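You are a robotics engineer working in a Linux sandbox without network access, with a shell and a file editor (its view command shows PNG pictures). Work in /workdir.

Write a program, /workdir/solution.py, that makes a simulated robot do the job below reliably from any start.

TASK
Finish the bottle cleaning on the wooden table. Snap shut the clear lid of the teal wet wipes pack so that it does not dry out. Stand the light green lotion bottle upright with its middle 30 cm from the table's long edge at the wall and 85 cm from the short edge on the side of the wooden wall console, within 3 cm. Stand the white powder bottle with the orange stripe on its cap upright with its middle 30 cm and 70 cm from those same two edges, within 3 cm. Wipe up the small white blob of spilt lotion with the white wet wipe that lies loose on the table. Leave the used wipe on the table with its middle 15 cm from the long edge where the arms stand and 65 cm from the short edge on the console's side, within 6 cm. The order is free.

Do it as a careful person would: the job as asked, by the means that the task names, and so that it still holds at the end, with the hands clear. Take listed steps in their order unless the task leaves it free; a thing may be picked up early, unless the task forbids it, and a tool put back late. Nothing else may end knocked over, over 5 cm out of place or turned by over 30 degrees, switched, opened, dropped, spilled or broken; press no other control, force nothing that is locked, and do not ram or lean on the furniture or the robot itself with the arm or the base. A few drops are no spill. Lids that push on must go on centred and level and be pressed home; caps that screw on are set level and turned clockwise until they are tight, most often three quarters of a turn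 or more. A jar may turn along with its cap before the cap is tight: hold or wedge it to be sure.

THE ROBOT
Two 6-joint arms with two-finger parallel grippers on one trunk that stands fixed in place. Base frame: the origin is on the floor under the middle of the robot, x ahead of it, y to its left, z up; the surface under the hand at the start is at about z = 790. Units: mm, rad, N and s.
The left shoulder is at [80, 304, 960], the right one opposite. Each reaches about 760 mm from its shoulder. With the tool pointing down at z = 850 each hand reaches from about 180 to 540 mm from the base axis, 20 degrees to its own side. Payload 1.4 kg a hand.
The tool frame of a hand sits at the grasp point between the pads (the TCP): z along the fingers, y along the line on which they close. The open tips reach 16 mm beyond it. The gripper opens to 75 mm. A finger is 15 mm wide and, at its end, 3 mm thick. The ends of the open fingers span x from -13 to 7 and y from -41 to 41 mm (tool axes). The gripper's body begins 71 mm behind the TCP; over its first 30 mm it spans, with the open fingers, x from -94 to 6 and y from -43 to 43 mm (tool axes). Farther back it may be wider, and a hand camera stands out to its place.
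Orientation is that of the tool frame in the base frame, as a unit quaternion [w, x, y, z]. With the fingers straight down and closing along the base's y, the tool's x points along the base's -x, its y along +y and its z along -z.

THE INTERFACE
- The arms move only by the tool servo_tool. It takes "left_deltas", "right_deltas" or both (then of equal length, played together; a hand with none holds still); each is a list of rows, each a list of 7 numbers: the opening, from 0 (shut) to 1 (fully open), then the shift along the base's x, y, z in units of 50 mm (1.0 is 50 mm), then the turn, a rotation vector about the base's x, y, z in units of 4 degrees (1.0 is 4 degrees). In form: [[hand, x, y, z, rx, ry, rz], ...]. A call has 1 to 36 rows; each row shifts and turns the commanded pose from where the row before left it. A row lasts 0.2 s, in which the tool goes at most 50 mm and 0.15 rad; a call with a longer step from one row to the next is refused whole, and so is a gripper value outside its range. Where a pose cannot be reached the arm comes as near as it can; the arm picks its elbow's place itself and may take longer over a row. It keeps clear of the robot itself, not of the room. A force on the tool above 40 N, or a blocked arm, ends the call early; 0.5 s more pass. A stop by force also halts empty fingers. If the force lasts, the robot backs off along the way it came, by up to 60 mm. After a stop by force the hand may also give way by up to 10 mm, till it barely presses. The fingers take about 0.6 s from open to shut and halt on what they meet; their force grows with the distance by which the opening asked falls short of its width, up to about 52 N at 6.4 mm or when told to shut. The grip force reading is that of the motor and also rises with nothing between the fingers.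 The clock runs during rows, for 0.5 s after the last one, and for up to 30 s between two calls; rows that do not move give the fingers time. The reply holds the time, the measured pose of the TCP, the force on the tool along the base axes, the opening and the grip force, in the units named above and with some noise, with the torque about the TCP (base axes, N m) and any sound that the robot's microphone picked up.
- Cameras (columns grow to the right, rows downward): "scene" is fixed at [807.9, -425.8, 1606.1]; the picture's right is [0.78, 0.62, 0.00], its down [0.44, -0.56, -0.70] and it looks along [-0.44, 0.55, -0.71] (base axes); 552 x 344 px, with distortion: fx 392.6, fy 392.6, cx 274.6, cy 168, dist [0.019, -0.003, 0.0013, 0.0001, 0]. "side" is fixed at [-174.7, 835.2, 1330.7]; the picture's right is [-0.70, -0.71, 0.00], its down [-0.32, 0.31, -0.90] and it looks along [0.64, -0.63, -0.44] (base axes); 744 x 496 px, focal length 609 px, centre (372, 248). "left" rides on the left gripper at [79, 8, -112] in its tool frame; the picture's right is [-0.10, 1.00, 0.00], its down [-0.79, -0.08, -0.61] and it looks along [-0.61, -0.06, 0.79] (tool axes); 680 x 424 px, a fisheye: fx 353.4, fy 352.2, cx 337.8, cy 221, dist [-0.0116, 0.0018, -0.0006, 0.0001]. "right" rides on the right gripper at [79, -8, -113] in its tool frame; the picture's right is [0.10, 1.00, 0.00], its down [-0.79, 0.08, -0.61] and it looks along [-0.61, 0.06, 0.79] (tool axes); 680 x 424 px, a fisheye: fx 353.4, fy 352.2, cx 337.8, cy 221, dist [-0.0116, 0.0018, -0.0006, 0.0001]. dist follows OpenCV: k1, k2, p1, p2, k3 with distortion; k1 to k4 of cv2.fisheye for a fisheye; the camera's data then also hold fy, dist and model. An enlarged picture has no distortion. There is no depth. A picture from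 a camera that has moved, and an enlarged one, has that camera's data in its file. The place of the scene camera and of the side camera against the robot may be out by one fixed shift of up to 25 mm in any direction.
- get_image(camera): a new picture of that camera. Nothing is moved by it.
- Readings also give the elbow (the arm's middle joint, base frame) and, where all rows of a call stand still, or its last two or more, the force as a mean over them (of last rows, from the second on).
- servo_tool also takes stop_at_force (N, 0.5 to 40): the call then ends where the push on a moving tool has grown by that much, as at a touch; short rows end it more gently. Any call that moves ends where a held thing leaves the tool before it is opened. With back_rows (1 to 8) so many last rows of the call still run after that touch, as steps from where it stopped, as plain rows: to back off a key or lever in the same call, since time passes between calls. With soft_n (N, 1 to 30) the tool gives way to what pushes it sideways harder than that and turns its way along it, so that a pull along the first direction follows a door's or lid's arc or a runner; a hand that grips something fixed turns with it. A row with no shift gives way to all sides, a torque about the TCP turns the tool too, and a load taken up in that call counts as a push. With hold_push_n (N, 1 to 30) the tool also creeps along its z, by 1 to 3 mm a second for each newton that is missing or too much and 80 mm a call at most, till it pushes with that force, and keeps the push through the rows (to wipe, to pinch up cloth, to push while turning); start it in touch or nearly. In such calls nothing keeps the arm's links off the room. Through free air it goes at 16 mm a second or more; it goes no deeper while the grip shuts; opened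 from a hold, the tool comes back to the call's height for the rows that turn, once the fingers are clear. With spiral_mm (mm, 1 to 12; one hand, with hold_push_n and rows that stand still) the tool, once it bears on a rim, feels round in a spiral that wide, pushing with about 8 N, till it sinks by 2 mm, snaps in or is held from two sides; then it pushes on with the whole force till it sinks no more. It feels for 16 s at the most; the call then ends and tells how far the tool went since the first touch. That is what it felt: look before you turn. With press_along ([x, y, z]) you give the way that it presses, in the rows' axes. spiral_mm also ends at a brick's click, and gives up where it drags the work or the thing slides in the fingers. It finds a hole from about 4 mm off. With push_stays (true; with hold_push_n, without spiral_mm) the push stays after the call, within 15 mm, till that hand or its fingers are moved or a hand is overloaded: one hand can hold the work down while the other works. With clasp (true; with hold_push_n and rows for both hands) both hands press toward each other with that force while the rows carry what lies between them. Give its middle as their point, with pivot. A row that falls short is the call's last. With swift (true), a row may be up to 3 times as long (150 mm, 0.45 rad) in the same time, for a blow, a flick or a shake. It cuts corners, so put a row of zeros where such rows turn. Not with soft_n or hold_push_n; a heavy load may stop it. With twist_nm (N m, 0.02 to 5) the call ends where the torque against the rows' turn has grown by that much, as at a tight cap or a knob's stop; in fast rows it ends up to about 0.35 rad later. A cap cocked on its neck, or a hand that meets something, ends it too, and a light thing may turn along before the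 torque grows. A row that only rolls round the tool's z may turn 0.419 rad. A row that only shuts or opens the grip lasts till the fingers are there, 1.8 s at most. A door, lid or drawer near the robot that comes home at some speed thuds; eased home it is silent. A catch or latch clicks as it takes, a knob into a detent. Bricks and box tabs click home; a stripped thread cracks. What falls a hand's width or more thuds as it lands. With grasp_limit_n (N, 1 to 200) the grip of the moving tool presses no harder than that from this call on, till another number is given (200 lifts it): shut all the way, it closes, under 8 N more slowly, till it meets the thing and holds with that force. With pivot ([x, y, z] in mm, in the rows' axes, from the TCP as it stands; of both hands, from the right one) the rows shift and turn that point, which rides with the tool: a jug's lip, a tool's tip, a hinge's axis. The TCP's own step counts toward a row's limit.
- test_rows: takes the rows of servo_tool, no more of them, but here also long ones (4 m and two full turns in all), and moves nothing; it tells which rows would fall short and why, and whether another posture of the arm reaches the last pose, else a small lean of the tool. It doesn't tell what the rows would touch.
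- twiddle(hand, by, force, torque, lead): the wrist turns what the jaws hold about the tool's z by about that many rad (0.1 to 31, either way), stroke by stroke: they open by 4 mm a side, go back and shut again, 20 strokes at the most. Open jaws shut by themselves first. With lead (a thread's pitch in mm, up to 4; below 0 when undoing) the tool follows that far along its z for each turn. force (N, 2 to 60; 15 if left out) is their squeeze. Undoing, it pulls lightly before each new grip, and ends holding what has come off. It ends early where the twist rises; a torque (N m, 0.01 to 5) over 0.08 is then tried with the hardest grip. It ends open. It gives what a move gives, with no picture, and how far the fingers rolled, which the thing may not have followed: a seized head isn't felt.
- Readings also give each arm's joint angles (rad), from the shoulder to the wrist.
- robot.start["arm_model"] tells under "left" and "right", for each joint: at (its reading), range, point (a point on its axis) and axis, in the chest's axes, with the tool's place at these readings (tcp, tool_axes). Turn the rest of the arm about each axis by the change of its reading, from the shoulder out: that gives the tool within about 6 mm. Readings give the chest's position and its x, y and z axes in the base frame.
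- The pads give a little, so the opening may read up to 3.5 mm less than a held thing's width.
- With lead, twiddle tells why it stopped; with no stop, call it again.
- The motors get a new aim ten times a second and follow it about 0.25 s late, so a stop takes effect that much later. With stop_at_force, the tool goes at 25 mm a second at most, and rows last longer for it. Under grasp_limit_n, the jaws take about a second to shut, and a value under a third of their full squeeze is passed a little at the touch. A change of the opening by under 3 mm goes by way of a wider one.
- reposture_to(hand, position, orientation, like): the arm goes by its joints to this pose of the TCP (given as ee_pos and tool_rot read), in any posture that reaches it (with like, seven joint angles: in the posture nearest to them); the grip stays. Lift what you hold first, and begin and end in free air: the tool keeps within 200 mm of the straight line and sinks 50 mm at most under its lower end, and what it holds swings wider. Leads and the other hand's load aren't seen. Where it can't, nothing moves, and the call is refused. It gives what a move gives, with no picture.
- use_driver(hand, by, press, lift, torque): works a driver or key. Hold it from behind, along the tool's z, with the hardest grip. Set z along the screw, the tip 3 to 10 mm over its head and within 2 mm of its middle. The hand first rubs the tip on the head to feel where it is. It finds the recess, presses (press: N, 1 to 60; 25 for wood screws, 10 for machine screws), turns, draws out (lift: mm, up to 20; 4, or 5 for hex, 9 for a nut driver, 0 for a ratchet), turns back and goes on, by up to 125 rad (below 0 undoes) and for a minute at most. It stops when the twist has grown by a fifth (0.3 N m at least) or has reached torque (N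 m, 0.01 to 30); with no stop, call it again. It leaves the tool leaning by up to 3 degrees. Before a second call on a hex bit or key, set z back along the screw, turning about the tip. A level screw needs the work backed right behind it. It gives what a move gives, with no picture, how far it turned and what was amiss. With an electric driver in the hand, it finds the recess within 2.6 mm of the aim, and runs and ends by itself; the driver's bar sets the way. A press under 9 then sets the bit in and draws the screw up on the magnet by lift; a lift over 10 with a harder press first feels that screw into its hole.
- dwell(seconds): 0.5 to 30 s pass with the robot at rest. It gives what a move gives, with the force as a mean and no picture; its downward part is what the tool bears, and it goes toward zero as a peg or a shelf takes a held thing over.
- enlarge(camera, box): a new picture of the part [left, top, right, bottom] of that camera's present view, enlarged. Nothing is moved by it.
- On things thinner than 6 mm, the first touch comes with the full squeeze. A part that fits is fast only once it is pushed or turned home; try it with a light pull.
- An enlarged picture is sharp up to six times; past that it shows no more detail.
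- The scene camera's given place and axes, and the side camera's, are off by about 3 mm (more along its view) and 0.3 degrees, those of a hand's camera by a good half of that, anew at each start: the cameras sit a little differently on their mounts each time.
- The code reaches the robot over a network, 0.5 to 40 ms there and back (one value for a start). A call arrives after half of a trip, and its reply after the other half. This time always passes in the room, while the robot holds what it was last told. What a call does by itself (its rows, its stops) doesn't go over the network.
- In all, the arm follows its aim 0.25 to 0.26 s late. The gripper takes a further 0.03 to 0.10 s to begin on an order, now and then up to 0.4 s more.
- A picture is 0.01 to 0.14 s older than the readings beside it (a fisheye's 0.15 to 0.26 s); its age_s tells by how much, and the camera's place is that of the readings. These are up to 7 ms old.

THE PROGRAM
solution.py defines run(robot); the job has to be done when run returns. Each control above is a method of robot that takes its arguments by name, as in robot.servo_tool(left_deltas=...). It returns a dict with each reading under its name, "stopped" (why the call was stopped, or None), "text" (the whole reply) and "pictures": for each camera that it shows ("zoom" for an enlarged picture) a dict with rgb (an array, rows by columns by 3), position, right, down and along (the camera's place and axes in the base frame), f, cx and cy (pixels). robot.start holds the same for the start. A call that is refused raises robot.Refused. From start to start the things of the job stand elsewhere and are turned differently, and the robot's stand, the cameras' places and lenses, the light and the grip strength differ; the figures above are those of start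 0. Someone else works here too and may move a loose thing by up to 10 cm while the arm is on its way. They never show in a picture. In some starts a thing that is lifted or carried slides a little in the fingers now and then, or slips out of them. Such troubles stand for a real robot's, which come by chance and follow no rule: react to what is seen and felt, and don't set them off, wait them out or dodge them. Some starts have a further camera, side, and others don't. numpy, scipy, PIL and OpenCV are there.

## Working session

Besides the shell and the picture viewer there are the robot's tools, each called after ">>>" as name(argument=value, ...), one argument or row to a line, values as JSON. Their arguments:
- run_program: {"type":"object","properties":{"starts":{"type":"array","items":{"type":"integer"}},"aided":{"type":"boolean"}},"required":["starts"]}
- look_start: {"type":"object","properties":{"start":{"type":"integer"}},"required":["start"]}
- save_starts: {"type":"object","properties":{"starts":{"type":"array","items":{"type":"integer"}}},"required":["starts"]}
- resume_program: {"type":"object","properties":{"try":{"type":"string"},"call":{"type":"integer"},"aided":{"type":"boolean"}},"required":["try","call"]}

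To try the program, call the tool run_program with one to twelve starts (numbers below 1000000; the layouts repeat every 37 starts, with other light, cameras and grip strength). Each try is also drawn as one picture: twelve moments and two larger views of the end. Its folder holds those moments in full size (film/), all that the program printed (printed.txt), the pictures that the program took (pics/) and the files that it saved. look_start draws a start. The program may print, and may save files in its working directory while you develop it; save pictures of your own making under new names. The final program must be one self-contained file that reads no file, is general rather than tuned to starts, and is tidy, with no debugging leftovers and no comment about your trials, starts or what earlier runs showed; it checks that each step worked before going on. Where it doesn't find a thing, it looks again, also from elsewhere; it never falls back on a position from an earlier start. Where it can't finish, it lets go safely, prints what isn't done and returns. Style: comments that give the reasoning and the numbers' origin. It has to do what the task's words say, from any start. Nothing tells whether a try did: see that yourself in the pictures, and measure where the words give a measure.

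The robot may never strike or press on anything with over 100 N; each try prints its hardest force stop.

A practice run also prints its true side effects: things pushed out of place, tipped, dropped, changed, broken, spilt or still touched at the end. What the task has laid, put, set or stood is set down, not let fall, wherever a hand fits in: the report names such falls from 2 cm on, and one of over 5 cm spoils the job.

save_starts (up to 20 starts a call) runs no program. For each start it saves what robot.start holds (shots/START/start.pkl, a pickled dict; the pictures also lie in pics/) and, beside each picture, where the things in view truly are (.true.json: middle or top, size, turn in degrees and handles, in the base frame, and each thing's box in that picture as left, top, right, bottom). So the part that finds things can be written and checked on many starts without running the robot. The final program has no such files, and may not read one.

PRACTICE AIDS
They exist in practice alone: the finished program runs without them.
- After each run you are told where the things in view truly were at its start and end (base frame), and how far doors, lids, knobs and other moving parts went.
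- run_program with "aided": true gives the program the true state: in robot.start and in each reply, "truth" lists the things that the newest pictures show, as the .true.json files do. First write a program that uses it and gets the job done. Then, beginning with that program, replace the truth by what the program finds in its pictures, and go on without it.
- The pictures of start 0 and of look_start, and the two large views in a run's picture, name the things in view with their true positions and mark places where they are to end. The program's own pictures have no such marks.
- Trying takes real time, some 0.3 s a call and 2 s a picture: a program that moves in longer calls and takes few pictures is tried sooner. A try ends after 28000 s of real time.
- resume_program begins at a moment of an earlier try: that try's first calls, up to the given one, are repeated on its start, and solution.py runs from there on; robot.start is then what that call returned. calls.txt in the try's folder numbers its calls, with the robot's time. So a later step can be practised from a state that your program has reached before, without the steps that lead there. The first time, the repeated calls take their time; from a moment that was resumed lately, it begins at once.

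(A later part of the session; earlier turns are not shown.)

```bash
cd /workdir && cat build.sh && cat src/10_head.py src/20_arm.py src/30_vision.py
```

```text
#!/bin/bash
# ./build.sh            final program;   ./build.sh dev/expN.py   experiment with logging;  FINDER=dev/truthfinder.py replaces src/75_find.py
cd /workdir
F=$(ls src/*.py | grep -v 75_find); F=$(echo $F | sed "s#src/80_job.py#${FINDER:-src/75_find.py} src/80_job.py#")
if [ -z "$1" ]; then cat $F > solution.py; else cat $F "$@" dev/wrap.py > solution.py; fi
python3 -m py_compile solution.py && wc -l solution.py
"""Finish the bottle cleaning: shut the wipes pack, stand both bottles, wipe up the lotion.

The scene camera and the arms' readings are out by up to 25 mm and 6 degrees, so the
program first calibrates them against each other on the table's wood grain.  From then on
all positions are in that one calibrated frame.  Units: mm, rad, N.
"""
from functools import cached_property

import cv2
import numpy as np
from scipy.spatial.transform import Rotation

TABLE_Z = 790.0                      # the table top; all cameras are calibrated onto this plane
UP = np.array([0.0, 0.0, 1.0])
DEG = np.pi / 180


class Trouble(Exception):
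    """A step did not work out."""


def rot(vector):
    return Rotation.from_rotvec(vector).as_matrix()


def rotvec(matrix):
    return Rotation.from_matrix(matrix).as_rotvec()


def turn(axis, angle):
    """Rotation matrices about base axis 0, 1 or 2, for an array of angles."""
    angle = np.asarray(angle, float)
    i, j = (axis + 1) % 3, (axis + 2) % 3
    out = np.zeros(angle.shape + (3, 3))
    out[..., axis, axis] = 1
    out[..., i, i] = out[..., j, j] = np.cos(angle)
    out[..., j, i] = np.sin(angle)
    out[..., i, j] = -np.sin(angle)
    return out


def apply(matrix, vector):
    return (matrix @ np.asarray(vector, float)[..., None])[..., 0]


def norm(vector):
    return np.linalg.norm(vector, axis=-1)


def unit(vector):
    return vector / np.maximum(norm(vector), 1e-9)[..., None]


def wrap(angle, period=2 * np.pi):
    return (angle + period / 2) % period - period / 2


def grid(*axes):
    """All combinations of the given values, one per row."""
    return np.stack(np.meshgrid(*axes, indexing="ij"), -1).reshape(-1, len(axes))


def plane(low, high, step, height=0.0):
    """A 2-D array of points that cover a rectangle, at a height above the table."""
    xs, ys = (np.arange(a, b, step, dtype=float) for a, b in zip(low, high))
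    return grid(xs, ys, [TABLE_Z + height]).reshape(len(xs), len(ys), 3)


FINGERS_DOWN = np.diag([-1.0, 1.0, -1.0])


def aim(heading, pitch, lean=0.0):
    """Tool orientation: fingers along a heading, pitched below the level, then leaned about it."""
    return turn(2, heading) @ turn(0, lean) @ turn(1, np.asarray(pitch) - np.pi / 2) @ FINGERS_DOWN


# ---------------------------------------------------------------- arm geometry

JOINTS = [0, 1, 3, 4, 5, 6]          # the readings' third joint is fixed
SQUARE = np.array([0, 0, 1, 1, 1, 0]) * np.pi / 2   # upper arm up, forearm ahead, fingers down
# Give of the links under their weight, unseen by the motors (rad per N m), and the link
# masses that go with it; both fitted to hand-camera poses.
SAG = np.array([0, 0.04, 0.02, 0.35, 0.7, 0]) * DEG
MASSES = (1.4, 1.0, 0.7, 0.8)


class Arm:
    """Kinematics of one arm for whole arrays of postures, nominal and calibrated."""

    def __init__(self, start, name):
        model = start["arm_model"][name]
        self.sign = 1 if name == "left" else -1        # the arms are mirror images
        self.limits = np.array(model["range"])[JOINTS]
        # Turn the given model to the square posture and read the link lengths off it.
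        points = np.array(model["point"])[JOINTS].tolist() + [model["tcp"]]
        points, axes = np.array(points), np.array(model["axis"])[JOINTS]
        for j, angle in enumerate(SQUARE - np.array(model["at"])[JOINTS]):
            step = rot(axes[j] / norm(axes[j]) * angle)
            points[j + 1:] = (points[j + 1:] - points[j]) @ step.T + points[j]
            axes[j + 1:] = axes[j + 1:] @ step.T
        points += start["chest position"]
        wrist = np.array([points[3, 0], points[3, 1], points[4, 2]])
        self.base = np.array([points[0, 0], points[0, 1], points[1, 2]])
        self.links = np.diff([self.base, *points[1:4], wrist], axis=0) * [1, 0, 1]
        self.hand = FINGERS_DOWN @ (points[6] - wrist)
        # Calibration: joint offsets, then shift and turn of the arm's base and of its camera.
        self.error = np.zeros(18)

    def nominal(self, q):
        """TCP, tool axes, joint centres and joint axes as the robot itself reckons them."""
        q = np.asarray(q, float)
        swing = turn(2, -self.sign * q[..., 0])
        pitches = np.cumsum(q[..., 1:4] - SQUARE[1:4], -1)
        frames = [swing] + [swing @ turn(1, pitches[..., j]) for j in range(3)]
        points = [np.broadcast_to(self.base, q.shape[:-1] + (3,))]
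        for frame, link in zip(frames, self.links):
            points.append(points[-1] + frame @ link)
        tool = (frames[3] @ turn(0, self.sign * (q[..., 4] - SQUARE[4]))
                @ turn(2, self.sign * q[..., 5]) @ FINGERS_DOWN)
        axes = [-self.sign * swing[..., 2], *[swing[..., 1]] * 3,
                self.sign * frames[3][..., 0], -self.sign * tool[..., 2]]
        return (points[4] + tool @ self.hand, tool,
                np.stack(points + points[4:], -2), np.stack(axes, -2))

    def torques(self, q, force):
        """Joint torques (N m) of a force on the TCP."""
        tcp, _, points, axes = self.nominal(q)
        return (np.cross(tcp[..., None, :] - points, force) * axes).sum(-1) / 1000

    def sag(self, q):
        tcp, tool, points, axes = self.nominal(q)
        centres = (points[..., 1:3, :].mean(-2), points[..., 2:4, :].mean(-2), points[..., 4, :],
                   tcp + tool @ [-44.0, 0, -110])
        torque = 0
        for centre, mass, carriers in zip(centres, MASSES, (2, 3, 4, 6)):
            lever = np.cross(centre[..., None, :] - points, -UP * mass * 9.81e-3)
            torque = torque + (lever * axes).sum(-1) * (np.arange(6) < carriers)
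        return SAG * torque

    def forward(self, q):
        """Like nominal, but where the arm truly is at these joint readings."""
        tcp, tool, points, axes = self.nominal(q + self.error[:6] + self.sag(q))
        tilt, origin = rot(self.error[9:12]), self.base + self.error[6:9]
        return ((tcp - self.base) @ tilt.T + origin, tilt @ tool,
                (points - self.base) @ tilt.T + origin, axes @ tilt.T)

    def inverse(self, tcp, tool):
        """Joint readings that truly give a pose, elbow up; NaN where it is out of reach."""
        tilt = rot(self.error[9:12])
        tool = tilt.T @ tool
        wrist = (tcp - self.base - self.error[6:9]) @ tilt - tool @ self.hand
        heading = np.arctan2(wrist[..., 1], wrist[..., 0])
        m = turn(2, -heading) @ tool @ FINGERS_DOWN
        pitch = np.arctan2(m[..., 0, 2], m[..., 2, 2])
        reach = apply(turn(2, -heading), wrist) - self.links[0] - turn(1, pitch) @ self.links[3]
        upper, fore, span = norm(self.links[1]), norm(self.links[2]), norm(reach)
        with np.errstate(invalid="ignore"):
            bend = np.arccos((span ** 2 - upper ** 2 - fore ** 2) / (2 * upper * fore))
        shoulder = (np.arctan2(reach[..., 0], reach[..., 2])
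                    - np.arctan2(fore * np.sin(bend), upper + fore * np.cos(bend)))
        elbow = bend - np.arctan2(self.links[2, 0], self.links[2, 2])
        q = SQUARE + np.stack([-self.sign * heading, shoulder, elbow, wrap(pitch - shoulder - elbow),
                               self.sign * np.arcsin(np.clip(-m[..., 1, 2], -1, 1)),
                               self.sign * np.arctan2(m[..., 1, 0], m[..., 1, 1])], -1)
        return q - self.error[:6] - self.sag(q)

    def slack(self, q):
        """Angle left to the nearest joint stop or singularity; negative beyond it."""
        low, high = self.limits.T.copy()
        low[2] = 0.5                                   # the arm is straight at 0.24, and twitches near it
        low[4], high[4] = low[4] + 0.06, high[4] - 0.06     # the wrist's axes line up at its stops
        return np.nan_to_num(np.minimum(q - low, high - q).min(-1), nan=-1.0)


# ---------------------------------------------------------------- pictures

WOOD, PALE, LIME, TEAL, MAT = np.eye(5)


class View:
    """A picture with its camera."""

    def __init__(self, picture):
        self.rgb = picture["rgb"]
        self.place = np.array(picture["position"], float)
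        self.axes = rot(rotvec(np.array([picture[k] for k in ("right", "down", "along")]).T))
        self.focal = np.array([picture["f"], picture.get("fy", picture["f"])])
        self.centre = np.array([picture["cx"], picture["cy"]])
        self.model, self.dist = picture.get("model"), picture.get("dist")

    def at(self, place, axes):
        view = object.__new__(View)
        view.__dict__.update(self.__dict__, place=place, axes=axes)
        return view

    def moved(self, change):
        return self.at(self.place + change[:3], rot(change[3:]) @ self.axes)

    def project(self, points):
        local = (np.asarray(points, float) - self.place) @ self.axes
        if self.model == "fisheye":
            radius = np.maximum(norm(local[..., :2]), 1e-9)
            angle = np.arctan2(radius, local[..., 2])
            angle = angle * np.polyval([*self.dist[::-1], 1], angle ** 2)
            flat = local[..., :2] * (angle / radius)[..., None]
        else:
            flat = local[..., :2] / np.maximum(local[..., 2:], 1e-3)
            if self.model == "radial":      # the tangential terms are under half a pixel
                k1, k2, _, _, k3 = self.dist
                flat = flat * np.polyval([k3, k2, k1, 1], np.minimum(norm(flat) ** 2, 4))[..., None]
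        return flat * self.focal + self.centre

    def shows(self, pixels, border=2):
        size = np.array(self.rgb.shape[1::-1])
        return ((pixels >= border) & (pixels <= size - 1 - border)).all(-1)

    def fineness(self, points):
        """Length on the table (mm) that one pixel covers at these points."""
        return norm(points - self.place) ** 2 / (self.place[2] - TABLE_Z) / self.focal[0]

    @cached_property
    def colours(self):
        """A mask for each of the five colours, by ratios, which the light's strength leaves alone."""
        red, green, blue = np.moveaxis(blur(self.rgb.astype(np.float32), 1.0) + 2, 2, 0)
        total, hue = red + green + blue, (green - blue) / np.maximum(red - blue, 1)
        wood = (red - blue > 0.2 * total) & (hue > 0.3) & (hue < 0.8) & (total > 45)
        bright = green > 0.4 * (np.median(red[wood]) if wood.any() else 120)     # the fingers are darker
        # Measured (cool, cold): white and grey (0, 0), the lotion bottle (0.15, -0.35), the pack
        # (1, 0.2), the green mat (0.6, -0.5).
        cool, cold = np.log(green / red), np.log(blue / green)
        lime = (cool - cold > 0.33) & (cool > -0.08) & (cool < 0.4) & (cold < -0.15)
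        pale = (np.abs(cool) < 0.3) & (np.abs(cold) < 0.4) & ~lime
        teal = (cool > 0.3) & (cold > -0.1) & (cold < 0.45)
        masks = [wood, pale & bright & ~wood, lime & bright, teal & bright, (cool > 0.35) & (cold < -0.25)]
        return 255 * np.stack(masks, -1).astype(np.uint8)

    def sees(self, points):
        """The share of each colour in the direction of an array of points; none outside the picture."""
        pixels = self.project(points)
        return sample(self.colours, pixels.reshape(len(pixels), -1, 2)).reshape(points.shape[:-1] + (5,)) / 255


def blur(image, sigma):
    return cv2.GaussianBlur(image, (0, 0), sigma)


def shrink(mask, by):
    return cv2.erode(mask.astype(np.uint8), np.ones((2 * by + 1,) * 2, np.uint8))


def sample(image, pixels):
    """Bilinear values of an image on a 2-D array of pixel positions."""
    return cv2.remap(image, np.clip(pixels, -9, 9999).astype(np.float32), None, cv2.INTER_LINEAR)


def islands(mask):
    """A mask of each connected part."""
    count, labels = cv2.connectedComponents(mask.astype(np.uint8))
    return (labels == label for label in range(1, count))


def whiteness(views, cells):
    """How much bluer than the wood each table cell is, as a part of the wood's red; NaN if never seen.

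    Whatever stands in the way is dark or else bluer than wood, so the least of all views is true.
    """
    least = np.full(cells.shape[:2], np.nan)
    for view in views:
        pixels = view.project(cells)
        rgb, wood = sample(blur(view.rgb.astype(np.float32), 0.8), pixels), view.sees(cells) @ WOOD > 0.5
        if wood.sum() > 300:
            red, _, blue = np.median(rgb[wood], 0)
            lit = (shrink(rgb[..., 0] > 0.5 * red, 1) > 0) & view.shows(pixels) & (view.fineness(cells) < 4)
            least[lit] = np.fmin(least, (rgb[..., 2] - blue) / red)[lit]
    return least


# ---------------------------------------------------------------- the wood grain as a landmark

CELL = 1.5                           # mm per cell of the table map, about one enlarged pixel
PATCH = 48                           # cells along a patch of grain that is matched as a whole


def table_flow(view, points):
    """How the table points under fixed pixels move when the camera shifts and turns."""
    ray = points - view.place
    drop = np.concatenate([np.broadcast_to(np.eye(2), (len(ray), 2, 2)),
                           -(ray[:, :2] / ray[:, 2:])[..., None]], 2)
    return np.concatenate([drop, drop @ np.cross(np.eye(3), ray[:, None]).transpose(0, 2, 1)], 2)


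class GrainMap:
    """The table's wood grain seen from above; a camera's true pose is found by matching it."""

    def __init__(self, views):
        self.cells = plane([100, -800], [1150, 900], CELL)     # all that the arms face
        self.grain = np.zeros(self.cells.shape[:2], np.float32)
        self.weight = np.zeros_like(self.grain)
        for view in views:
            self.add(view)

    @staticmethod
    def flatten(view, cells, coarsest):
        """Contrast-normalised grain on the cells, and where wood is seen finely enough."""
        pixels = view.project(cells)
        wood = sample(shrink(view.colours @ WOOD > 0, 2), pixels) > 0
        seen = np.float32(wood & view.shows(pixels) & (view.fineness(cells) < coarsest))
        light = sample(blur(np.log(view.rgb[..., :2].sum(2, dtype=np.float32) + 10), 0.6), pixels)

        def mean(image, sigma):
            return blur(image * seen, sigma) / (blur(seen, sigma) + 1e-4)

        grain = mean(light, 1) - mean(light, 5)
        return seen * grain / np.sqrt(mean(grain ** 2, 8) + 0.004 ** 2), seen

    def add(self, view, coarsest=6.0):
        grain, seen = self.flatten(view, self.cells, coarsest)
        weight = blur(seen, 3) * seen
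        self.grain = (self.grain * self.weight + grain * weight) / np.maximum(self.weight + weight, 1e-6)
        self.weight += weight

    def correlate(self, view, reach):
        """Patches of a view, and each one's correlation with the map over shifts of +-reach cells."""
        middle = ((view.place - self.cells[0, 0])[:2] / CELL).astype(int)
        top, left = np.maximum(middle - 330, 0)
        cells = self.cells[top:middle[0] + 330, left:middle[1] + 330]
        grain, seen = self.flatten(view, cells, 3.2)
        padded = np.pad(self.grain, reach)[top:, left:]
        points, scores = [], []
        for i, j in grid(*[np.arange(0, n - PATCH, 30) for n in seen.shape]):
            patch, mask = grain[i:i + PATCH, j:j + PATCH], seen[i:i + PATCH, j:j + PATCH]
            window = padded[i:i + PATCH + 2 * reach, j:j + PATCH + 2 * reach]
            if mask.mean() > 0.7 and window.any():
                energy = np.maximum(cv2.matchTemplate(window ** 2, mask, cv2.TM_CCORR), 0.4 * PATCH ** 2)
                scores.append(cv2.matchTemplate(window, patch, cv2.TM_CCORR)
                              / np.sqrt(energy * (patch ** 2).sum()))
                points.append(cells[i:i + PATCH, j:j + PATCH].mean((0, 1)))
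        return np.array(points), np.array(scores)

    @staticmethod
    def peaks(scores):
        """Shift, sharpness (2 x 2; low along the grain) and height of each correlation peak."""
        shifts, sharpness = [], []
        for score in scores:
            size = len(score)
            i, j = np.clip(np.unravel_index(score.argmax(), score.shape), 2, size - 3)
            s = score[i - 2:i + 3:2, j - 2:j + 3:2]
            slope = np.array([s[2, 1] - s[0, 1], s[1, 2] - s[1, 0]]) / 4
            mixed = (s[2, 2] + s[0, 0] - s[2, 0] - s[0, 2]) / 4
            bends, ways = np.linalg.eigh(-np.array([[s[2, 1] + s[0, 1] - 2 * s[1, 1], mixed],
                                                    [mixed, s[1, 2] + s[1, 0] - 2 * s[1, 1]]]) / 4)
            curve = ways * np.maximum(bends, 1e-3) @ ways.T
            shifts.append(np.array([i, j]) - size // 2 + np.clip(np.linalg.solve(curve, slope), -2, 2))
            sharpness.append(curve)
        return np.array(shifts) * CELL, np.array(sharpness) / CELL ** 2, scores.max((1, 2))

    def locate(self, view, shift, angle):
        """Find a view that may be out by about this shift and angle.

        Returns it with its information matrix and the table points used, or None.
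        """
        prior = np.diag(np.repeat([shift, angle], 3) ** -2.0)
        reach = int(min(70, (2 * shift + 900 * angle) / CELL + 6))
        points, scores = self.correlate(view, reach)
        if len(points) < 12:
            return None
        # Grain repeats, so single peaks may lie: try poses from triples and let all patches vote.
        flow = table_flow(view, points)
        shifts, _, heights = self.peaks(scores)
        triples = np.random.default_rng(0).choice(np.argsort(-heights)[:len(points) // 2 + 2], (3000, 3))
        square = np.einsum("nia,nib->nab", flow, flow) / 16
        pull = np.einsum("nia,ni->na", flow, shifts) / 16
        guesses = np.linalg.solve(square[triples].sum(1) + prior, pull[triples].sum(1)[..., None])[..., 0]
        index = np.rint(np.einsum("nia,ga->ign", flow, guesses) / CELL).astype(int) + reach
        widened = np.array([cv2.dilate(score, np.ones((5, 5), np.uint8)) for score in scores])
        votes = np.maximum(widened[(np.arange(len(points)), *np.clip(index, 0, 2 * reach))], 0) ** 2
        view = view.moved(guesses[votes.sum(1).argmax()])
        for reach in (14, 8, 6):
            points, scores = self.correlate(view, reach)
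            if len(points) < 12:
                return None
            flow = table_flow(view, points)
            shifts, sharpness, heights = self.peaks(scores)
            sharpness *= 30 * np.clip(heights - 0.35, 0, 1)[:, None, None]
            change = np.zeros(6)
            for scale in (9, 4, 2, 1, 1):
                miss = shifts - flow @ change
                misfit = np.einsum("ni,nij,nj->n", miss, sharpness, miss)
                weighted = np.einsum("n,nia,nij->naj", (1 + misfit / scale) ** -2, flow, sharpness)
                information = (weighted @ flow).sum(0) + prior
                change = np.linalg.solve(information, apply(weighted, shifts).sum(0))
            view = view.moved(change)
        agree = (heights > 0.5) & (misfit < 2)
        return (view, information, points[agree]) if agree.sum() >= max(12, 0.4 * len(points)) else None
```

```bash
cd /workdir && cat src/40_hand.py src/45_world.py src/50_rig.py
```

```text
# ---------------------------------------------------------------- moving an arm

LAG = np.array([0.17, 0.5, 0.42, 0.32, 0.35, 0.32]) * DEG    # by which friction holds each joint back
STIFFNESS = np.array([80, 80, 80, 10, 10, 10])               # N m per rad of the joints' servos
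MAX_ROWS = 36
OPEN_WIDTH = 75.0


class Hand:
    """One arm: follows paths given as joint readings, making up for friction and load."""

    def __init__(self, rig, name):
        self.rig, self.name = rig, name
        self.arm = Arm(rig.robot.start, name)
        self.opening = self.width / OPEN_WIDTH
        self.target = self.q                 # where the joints are meant to be
        self.command = self.arm.nominal(self.q)[:2]    # the pose that the robot's next row starts from
        self.way = np.zeros(6)               # the direction in which each joint last went
        self.trim = np.zeros(6)              # what settling had to add to the command
        self.effort = np.zeros(3)            # force that the hand exerts, such as bearing a weight
        self.load = []                       # balls that cover what the hand holds, in tool axes

    @property
    def q(self):
        return np.array(self.rig.reading[self.name + "_joint angles"])[JOINTS]

    @property
    def width(self):
        return self.rig.reading[self.name + "_width"]

    def pose(self):
        return self.arm.forward(self.q)[:2]

    def bearing(self, place):
        """Heading from the arm's base to a place."""
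        return np.arctan2(place[..., 1] - self.arm.base[1], place[..., 0] - self.arm.base[0])

    def line(self, tcp, tool=None, start=None):
        """Postures along a straight line to a pose."""
        tcp0, tool0 = self.arm.forward(self.target if start is None else start)[:2]
        spin = np.zeros(3) if tool is None else rotvec(tool @ tool0.T)
        part = np.linspace(0, 1, 3 + int(max(norm(tcp - tcp0) / 5, norm(spin) / 0.03)))[:, None]
        return self.arm.inverse(tcp0 + part * (tcp - tcp0), rot(part * spin) @ tool0)

    def pace(self, path, speed):
        """Cut a path into rows of 0.2 s, with a gentle start and end."""
        path = np.vstack([self.target, path])
        parts = np.linspace(0, 1, 9)[1:, None]
        path = np.vstack([path[:1]] + [a + parts * (b - a) for a, b in zip(path, path[1:])])
        tcp, tool = self.arm.nominal(path)[:2]
        spin = norm(rotvec(tool[1:] @ tool[:-1].transpose(0, 2, 1)))
        swing = np.maximum(spin, np.abs(np.diff(path, axis=0)).max(1))
        cost = np.maximum(norm(np.diff(tcp, axis=0)), 330 * swing) / (0.2 * speed)
        done = np.concatenate([[0], np.cumsum(cost + 1e-9)])
        count = int(done[-1]) + 3
        steps = np.minimum(1, np.minimum(np.arange(1, count + 1), np.arange(count, 0, -1)) / 2.5)
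        marks = np.cumsum(steps) / steps.sum() * done[-1]
        return np.stack([np.interp(marks, done, joint) for joint in path.T], 1)

    def play(self, postures, opening=None, effort=None):
        """Send one row per posture; opening and effort go evenly to their new values."""
        count = len(postures)
        openings = np.linspace(self.opening, self.opening if opening is None else opening, count + 1)[1:]
        efforts = np.linspace(self.effort, self.effort if effort is None else effort, count + 1)[1:]
        for first in range(0, count, MAX_ROWS):
            rows = []
            for k in range(first, min(first + MAX_ROWS, count)):
                # A joint that turns round has to cross its friction band before it moves.
                self.way = np.clip(self.way + 6 * (postures[k] - self.target) / LAG, -1, 1)
                self.target, self.opening, self.effort = postures[k], openings[k], efforts[k]
                joints = (self.target + LAG * self.way + self.trim
                          + self.arm.torques(self.target, self.effort) / STIFFNESS)
                tcp, tool = self.arm.nominal(np.clip(joints, *(self.arm.limits.T + [[0.01], [-0.01]])))[:2]
                shift, spin = tcp - self.command[0], rotvec(tool @ self.command[1].T)
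                part = min(1, 49 / (norm(shift) + 1e-9), 0.147 / (norm(spin) + 1e-9))   # a row's limits
                self.command = self.command[0] + part * shift, rot(part * spin) @ self.command[1]
                rows.append([float(np.clip(self.opening, 0, 1)), *(part * shift / 50).tolist(),
                             *(part * spin / (4 * DEG)).tolist()])
            reply = self.rig.robot.servo_tool(**{self.name + "_deltas": rows})
            self.rig.note(reply)
            stopped = reply["stopped"] or next((key for key in reply if "out of reach" in key), None)
            if stopped:
                self.resume()
                raise Trouble("the %s arm stopped (%s)" % (self.name, stopped))

    def resume(self):
        """After a stop the robot goes on from where the arm stands."""
        self.target, self.command = self.q, self.arm.nominal(self.q)[:2]
        self.way, self.trim, self.effort = np.zeros(6), np.zeros(6), np.zeros(3)

    def go(self, path, speed=180, **changes):
        if self.arm.slack(np.array(path)).min() < -0.1:
            raise Trouble("the %s arm cannot reach that far" % self.name)
        self.play(self.pace(path, speed), **changes)

    def hold(self, rows=1, **changes):
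        self.play(np.tile(self.target, (rows, 1)), **changes)

    def settle(self, within=1.5):
        """Nudge the joints until the TCP reads this close to where it is meant to be."""
        for _ in range(4):
            miss = self.target - self.q
            tcp = self.arm.nominal([self.q, self.target])[0]
            if norm(tcp[1] - tcp[0]) < within and np.abs(miss).max() < 0.8 * DEG:
                break
            off = np.abs(miss) > 0.08 * DEG            # above the readings' noise
            onward = off & (np.sign(miss) == self.way)
            self.trim += np.where(onward, miss, np.sign(miss) * np.maximum(np.abs(miss) - LAG, 0))
            self.way = np.where(off, np.sign(miss), self.way)
            self.hold(2)



# ---------------------------------------------------------------- keeping clear

class Block:
    """An obstacle: a box with rounded edges."""

    def __init__(self, centre, half, axes=np.eye(3), rounding=0.0):
        self.centre, self.axes = np.array(centre, float), axes
        self.core, self.rounding = np.array(half, float) - rounding, rounding

    @classmethod
    def between(cls, low, high):
        return cls(np.add(high, low) / 2, np.subtract(high, low) / 2)

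    def distance(self, points):
        gap = np.abs((points - self.centre) @ self.axes) - self.core
        return norm(np.maximum(gap, 0)) + np.minimum(gap.max(-1), 0) - self.rounding


# A finger is a wedge-shaped plate: (x, z, thickness) in tool axes, from the task's figures and
# from pictures of the hand.  The rest of the hand is given as balls (x, y, z, radius).
FINGER = [(4, 14, 3), (-8, 14, 3), (3, 0, 6), (-10, 0, 6), (-21, 0, 6), (1, -18, 10), (-17, -18, 10),
          (-34, -18, 10), (-2, -36, 17), (-26, -36, 17), (-50, -36, 17), (-6, -55, 24), (-34, -55, 24),
          (-62, -55, 24), (-20, -72, 27), (-84, -66, 27)]
PALM = [(x, y, -78, 14) for x in (-8, -33, -59, -84) for y in (-29, 0, 29)]
MOTOR = [(-44, 0, z, 30) for z in (-105, -135, -165, -195)]
CAMERA = [(20, 0, -125, 9), (50, 0, -125, 9), (88, 0, -123, 25)]


def arm_balls(arm, q, width, load=()):
    """Centres and radii of balls that cover an arm; load adds a held thing's, in tool axes."""
    tcp, tool, points, axes = arm.forward(q)
    fingers = [(x, side * (width + thick) / 2, z, thick / 2) for x, z, thick in FINGER for side in (-1, 1)]
    hand = np.array([*fingers, *PALM, *MOTOR, *CAMERA, *load], float)
    elbow, knuckle, wrist = (points[..., j, None, :] for j in (2, 3, 4))
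    along = np.linspace(0, 1, 5)[:, None]
    links = [elbow + along * (knuckle - elbow),                           # forearm
             wrist + along[::2] * 58 * arm.sign * axes[..., 4, None, :]]    # wrist motor
    centres = np.concatenate([tcp[..., None, :] + hand[:, :3] @ np.swapaxes(tool, -1, -2), *links], -2)
    return centres, np.concatenate([hand[:, 3], np.full(5, 45), np.full(3, 36)])


def clearance(arm, q, obstacles, width=OPEN_WIDTH, load=(), touched=()):
    """Free space (mm) around an arm in each posture; negative where it cannot take the posture.

    The fingers may meet those obstacles that are listed as touched.
    """
    out = np.full(q.shape[:-1], -99.0)
    valid = np.flatnonzero(arm.slack(q) > 0)
    for part in np.array_split(valid, len(valid) // 2000 + 1):
        centres, radii = arm_balls(arm, q.reshape(-1, 6)[part], width, load)
        out.flat[part] = np.min([(obstacle.distance(centres) - radii)[:, 2 * len(FINGER) * (obstacle in touched):]
                                 .min(-1) for obstacle in obstacles], 0)
    return out


def route(start, goal, room, scale, margin):
    """Corners of a short way between two states that keeps a margin of room(states); or None.

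    scale turns each coordinate into mm at the hand.  Near ends that lie in a tight place the
    margin is only as wide as that place allows.
    """
    def length(a, b):
        return norm((b - a) * scale)

    def free(states):
        need = np.minimum(ends[0] + 0.2 * length(start, states), ends[1] + 0.2 * length(goal, states))
        return room(states) > np.minimum(need - 3, margin)

    def joined(a, b):
        a, b = np.broadcast_arrays(a, b)
        good = np.ones(len(a), bool)
        for step in (60, 12):                # most legs fail the coarse test already
            if good.any():
                part = np.linspace(0, 1, 3 + int(length(a, b)[good].max() / step))[:, None, None]
                good[good] = free(a[good] + part * (b - a)[good]).all(0)
        return good

    ends = room(np.array([start, goal]))
    if joined(start[None], goal[None])[0]:
        return [start, goal]
    random = np.random.default_rng(0)
    vias = (start + np.clip(random.uniform(-0.3, 1.3, (1500, 1)), 0, 1) * (goal - start)
            + random.normal(size=(1500, len(start))) * random.uniform(15, 150, (1500, 1)) / scale)
    vias = vias[free(vias)][:250]
    first, last = joined(start, vias), joined(vias, goal)
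    if (first & last).any():
        return [start, min(vias[first & last], key=lambda via: length(start, via) + length(via, goal)), goal]
    pairs = grid(np.flatnonzero(first), np.flatnonzero(last))
    a, b = vias[random.permutation(pairs)[:400].T]
    legs = [(p, q) for p, q, good in zip(a, b, joined(a, b)) if good]
    if not legs:
        return None
    return [start, *min(legs, key=lambda leg: length(start, leg[0]) + length(*leg) + length(leg[1], goal)), goal]

# ---------------------------------------------------------------- cameras and calibration

# Expected size of the errors: the scene camera's shift and turn (from the task), then per
# arm its joint offsets, its base's shift and turn and its camera's shift and turn.
SCENE_SPREAD = np.repeat([15, 0.3 * DEG], 3)
ARM_SPREAD = np.concatenate([np.array([1, 0.8, 0.8, 3, 2, 2.5]) * DEG, [4, 4, 3],
                             np.array([0.4, 1.2, 0.3]) * DEG, np.repeat([2, 0.2 * DEG], 3)])
VIEW_NOISE = np.diag(np.repeat([1.0, 0.13 * DEG], 3) ** 2)     # play in the joints


class Rig:
    """The robot's two hands and its cameras, calibrated into one frame."""

    def __init__(self, robot):
        self.robot, self.reading, self.clicks = robot, robot.start, 0
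        self.hands = {name: Hand(self, name) for name in ("left", "right")}
        self.scene_error = np.zeros(6)
        self.sightings = []                  # hand pictures whose true pose the grain map gave
        self.map = None

    def note(self, reply):
        self.reading = reply
        self.clicks += any(line.startswith("heard") and "click" in line for line in reply["text"].splitlines())

    def scene(self, box=None):
        """The scene camera's picture, or an enlarged part of it."""
        if box is None:
            picture = self.robot.get_image(camera="scene")["pictures"]["scene"]
        else:
            picture = self.robot.enlarge(camera="scene", box=[int(v) for v in box])["pictures"]["zoom"]
        return View(picture).moved(self.scene_error)

    def scene_at(self, centre, radius):
        """An enlarged scene picture of a place; None if the camera does not show it."""
        whole = View(self.robot.start["pictures"]["scene"]).moved(self.scene_error)
        size = np.array(whole.rgb.shape[1::-1])
        middle, half = whole.project(centre), radius * whole.focal[0] / norm(centre - whole.place)
        low, high = np.maximum(middle - half, 0), np.minimum(middle + half, size)
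        return self.scene([*low, *high]) if (high - low).min() > half / 2 else None

    def true_view(self, hand, q, given):
        """A hand picture with its camera put where the arm's calibration says it is."""
        read_tcp, read_tool = hand.arm.nominal(q)[:2]
        tcp, tool = hand.arm.forward(q)[:2]
        mount = hand.arm.error[12:]
        return given.at(tcp + tool @ ((given.place - read_tcp) @ read_tool + mount[:3]),
                        tool @ rot(mount[3:]) @ read_tool.T @ given.axes)

    def snap(self, hand):
        self.note(self.robot.dwell(seconds=0.5))       # a picture is up to 0.26 s old
        return View(self.robot.get_image(camera=hand.name)["pictures"][hand.name])

    def look(self, hand):
        """A calibrated hand picture; where it shows enough wood it also refines the calibration."""
        given = self.snap(hand)
        if self.sight(hand, hand.q, given, 4, 0.6 * DEG):
            self.fit()
        return self.true_view(hand, hand.q, given)

    def sight(self, hand, q, given, shift, angle, scene=None):
        found = self.map.locate(self.true_view(hand, q, given), shift, angle)
        if found is None:
            return False
        view, information, points = found
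        # An error of the scene camera warps the map and so moves the pose found in it.
        coupling = np.zeros((6, 6)) if scene is None else -np.linalg.lstsq(
            table_flow(view, points).reshape(-1, 6), table_flow(scene, points).reshape(-1, 6), rcond=None)[0]
        whiten = np.linalg.cholesky(np.linalg.inv(np.linalg.inv(information) + VIEW_NOISE)).T
        self.sightings.append((hand, q, given, view, coupling, whiten))
        return True

    def fit(self):
        """Fit both arms' errors, and a correction of the scene camera, to all sightings."""
        arms = [hand.arm for hand in self.hands.values()]
        spread = np.concatenate([SCENE_SPREAD, ARM_SPREAD, ARM_SPREAD])
        offset = np.concatenate([self.scene_error / SCENE_SPREAD, np.zeros(36)])

        def misses(x, sightings):
            scene, arms[0].error, arms[1].error = np.split(x * spread, [6, 24])
            out = []
            for hand, q, given, found, coupling, whiten in sightings:
                view = self.true_view(hand, q, given)
                miss = np.concatenate([found.place - view.place, rotvec(found.axes @ view.axes.T)])
                out.append(whiten @ (miss - coupling @ scene))
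            return np.array(out)

        x = np.concatenate([np.zeros(6), arms[0].error, arms[1].error]) / spread
        miss = misses(x, self.sightings)
        slope = np.stack([misses(x + 0.01 * unit, self.sightings) - miss for unit in np.eye(42)], -1) / 0.01
        weight = np.ones(len(miss))
        for _ in range(6):                   # reweighting drops a picture that was matched wrongly
            normal = np.einsum("n,nia,nib->ab", weight, slope, slope) + np.eye(42)
            step = -np.linalg.solve(normal, np.einsum("n,nia,ni->a", weight, slope, miss) + x + offset)
            weight = 1 / (1 + ((miss + slope @ step) ** 2).sum(1) / 20)
        misses(x + step, [])
        return step[:6] * SCENE_SPREAD

    def calibrate(self, tiles, shots):
        """Calibrate from enlarged scene pictures and (hand, joints, picture) triples."""
        for shift, angle in ((15, 3.5 * DEG), (5, 1 * DEG)):
            views = [tile.moved(self.scene_error) for tile in tiles]
            self.map, self.sightings = GrainMap(views), []
            for shot in shots:
                self.sight(*shot, shift, angle, views[0])
            for hand in self.hands.values():
                if sum(sighting[0] is hand for sighting in self.sightings) < 3:
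                    return False
            self.fit()
            self.scene_error = self.scene_error + self.fit()
        # From here on the scene camera is taken as known, and the hands' pictures widen the map.
        self.map, self.sightings = GrainMap([tile.moved(self.scene_error) for tile in tiles]), []
        for shot in shots:
            self.sight(*shot, 3, 0.5 * DEG)
        for sighting in self.sightings:
            self.map.add(sighting[3], 2.5)
        self.fit()
        return True
```

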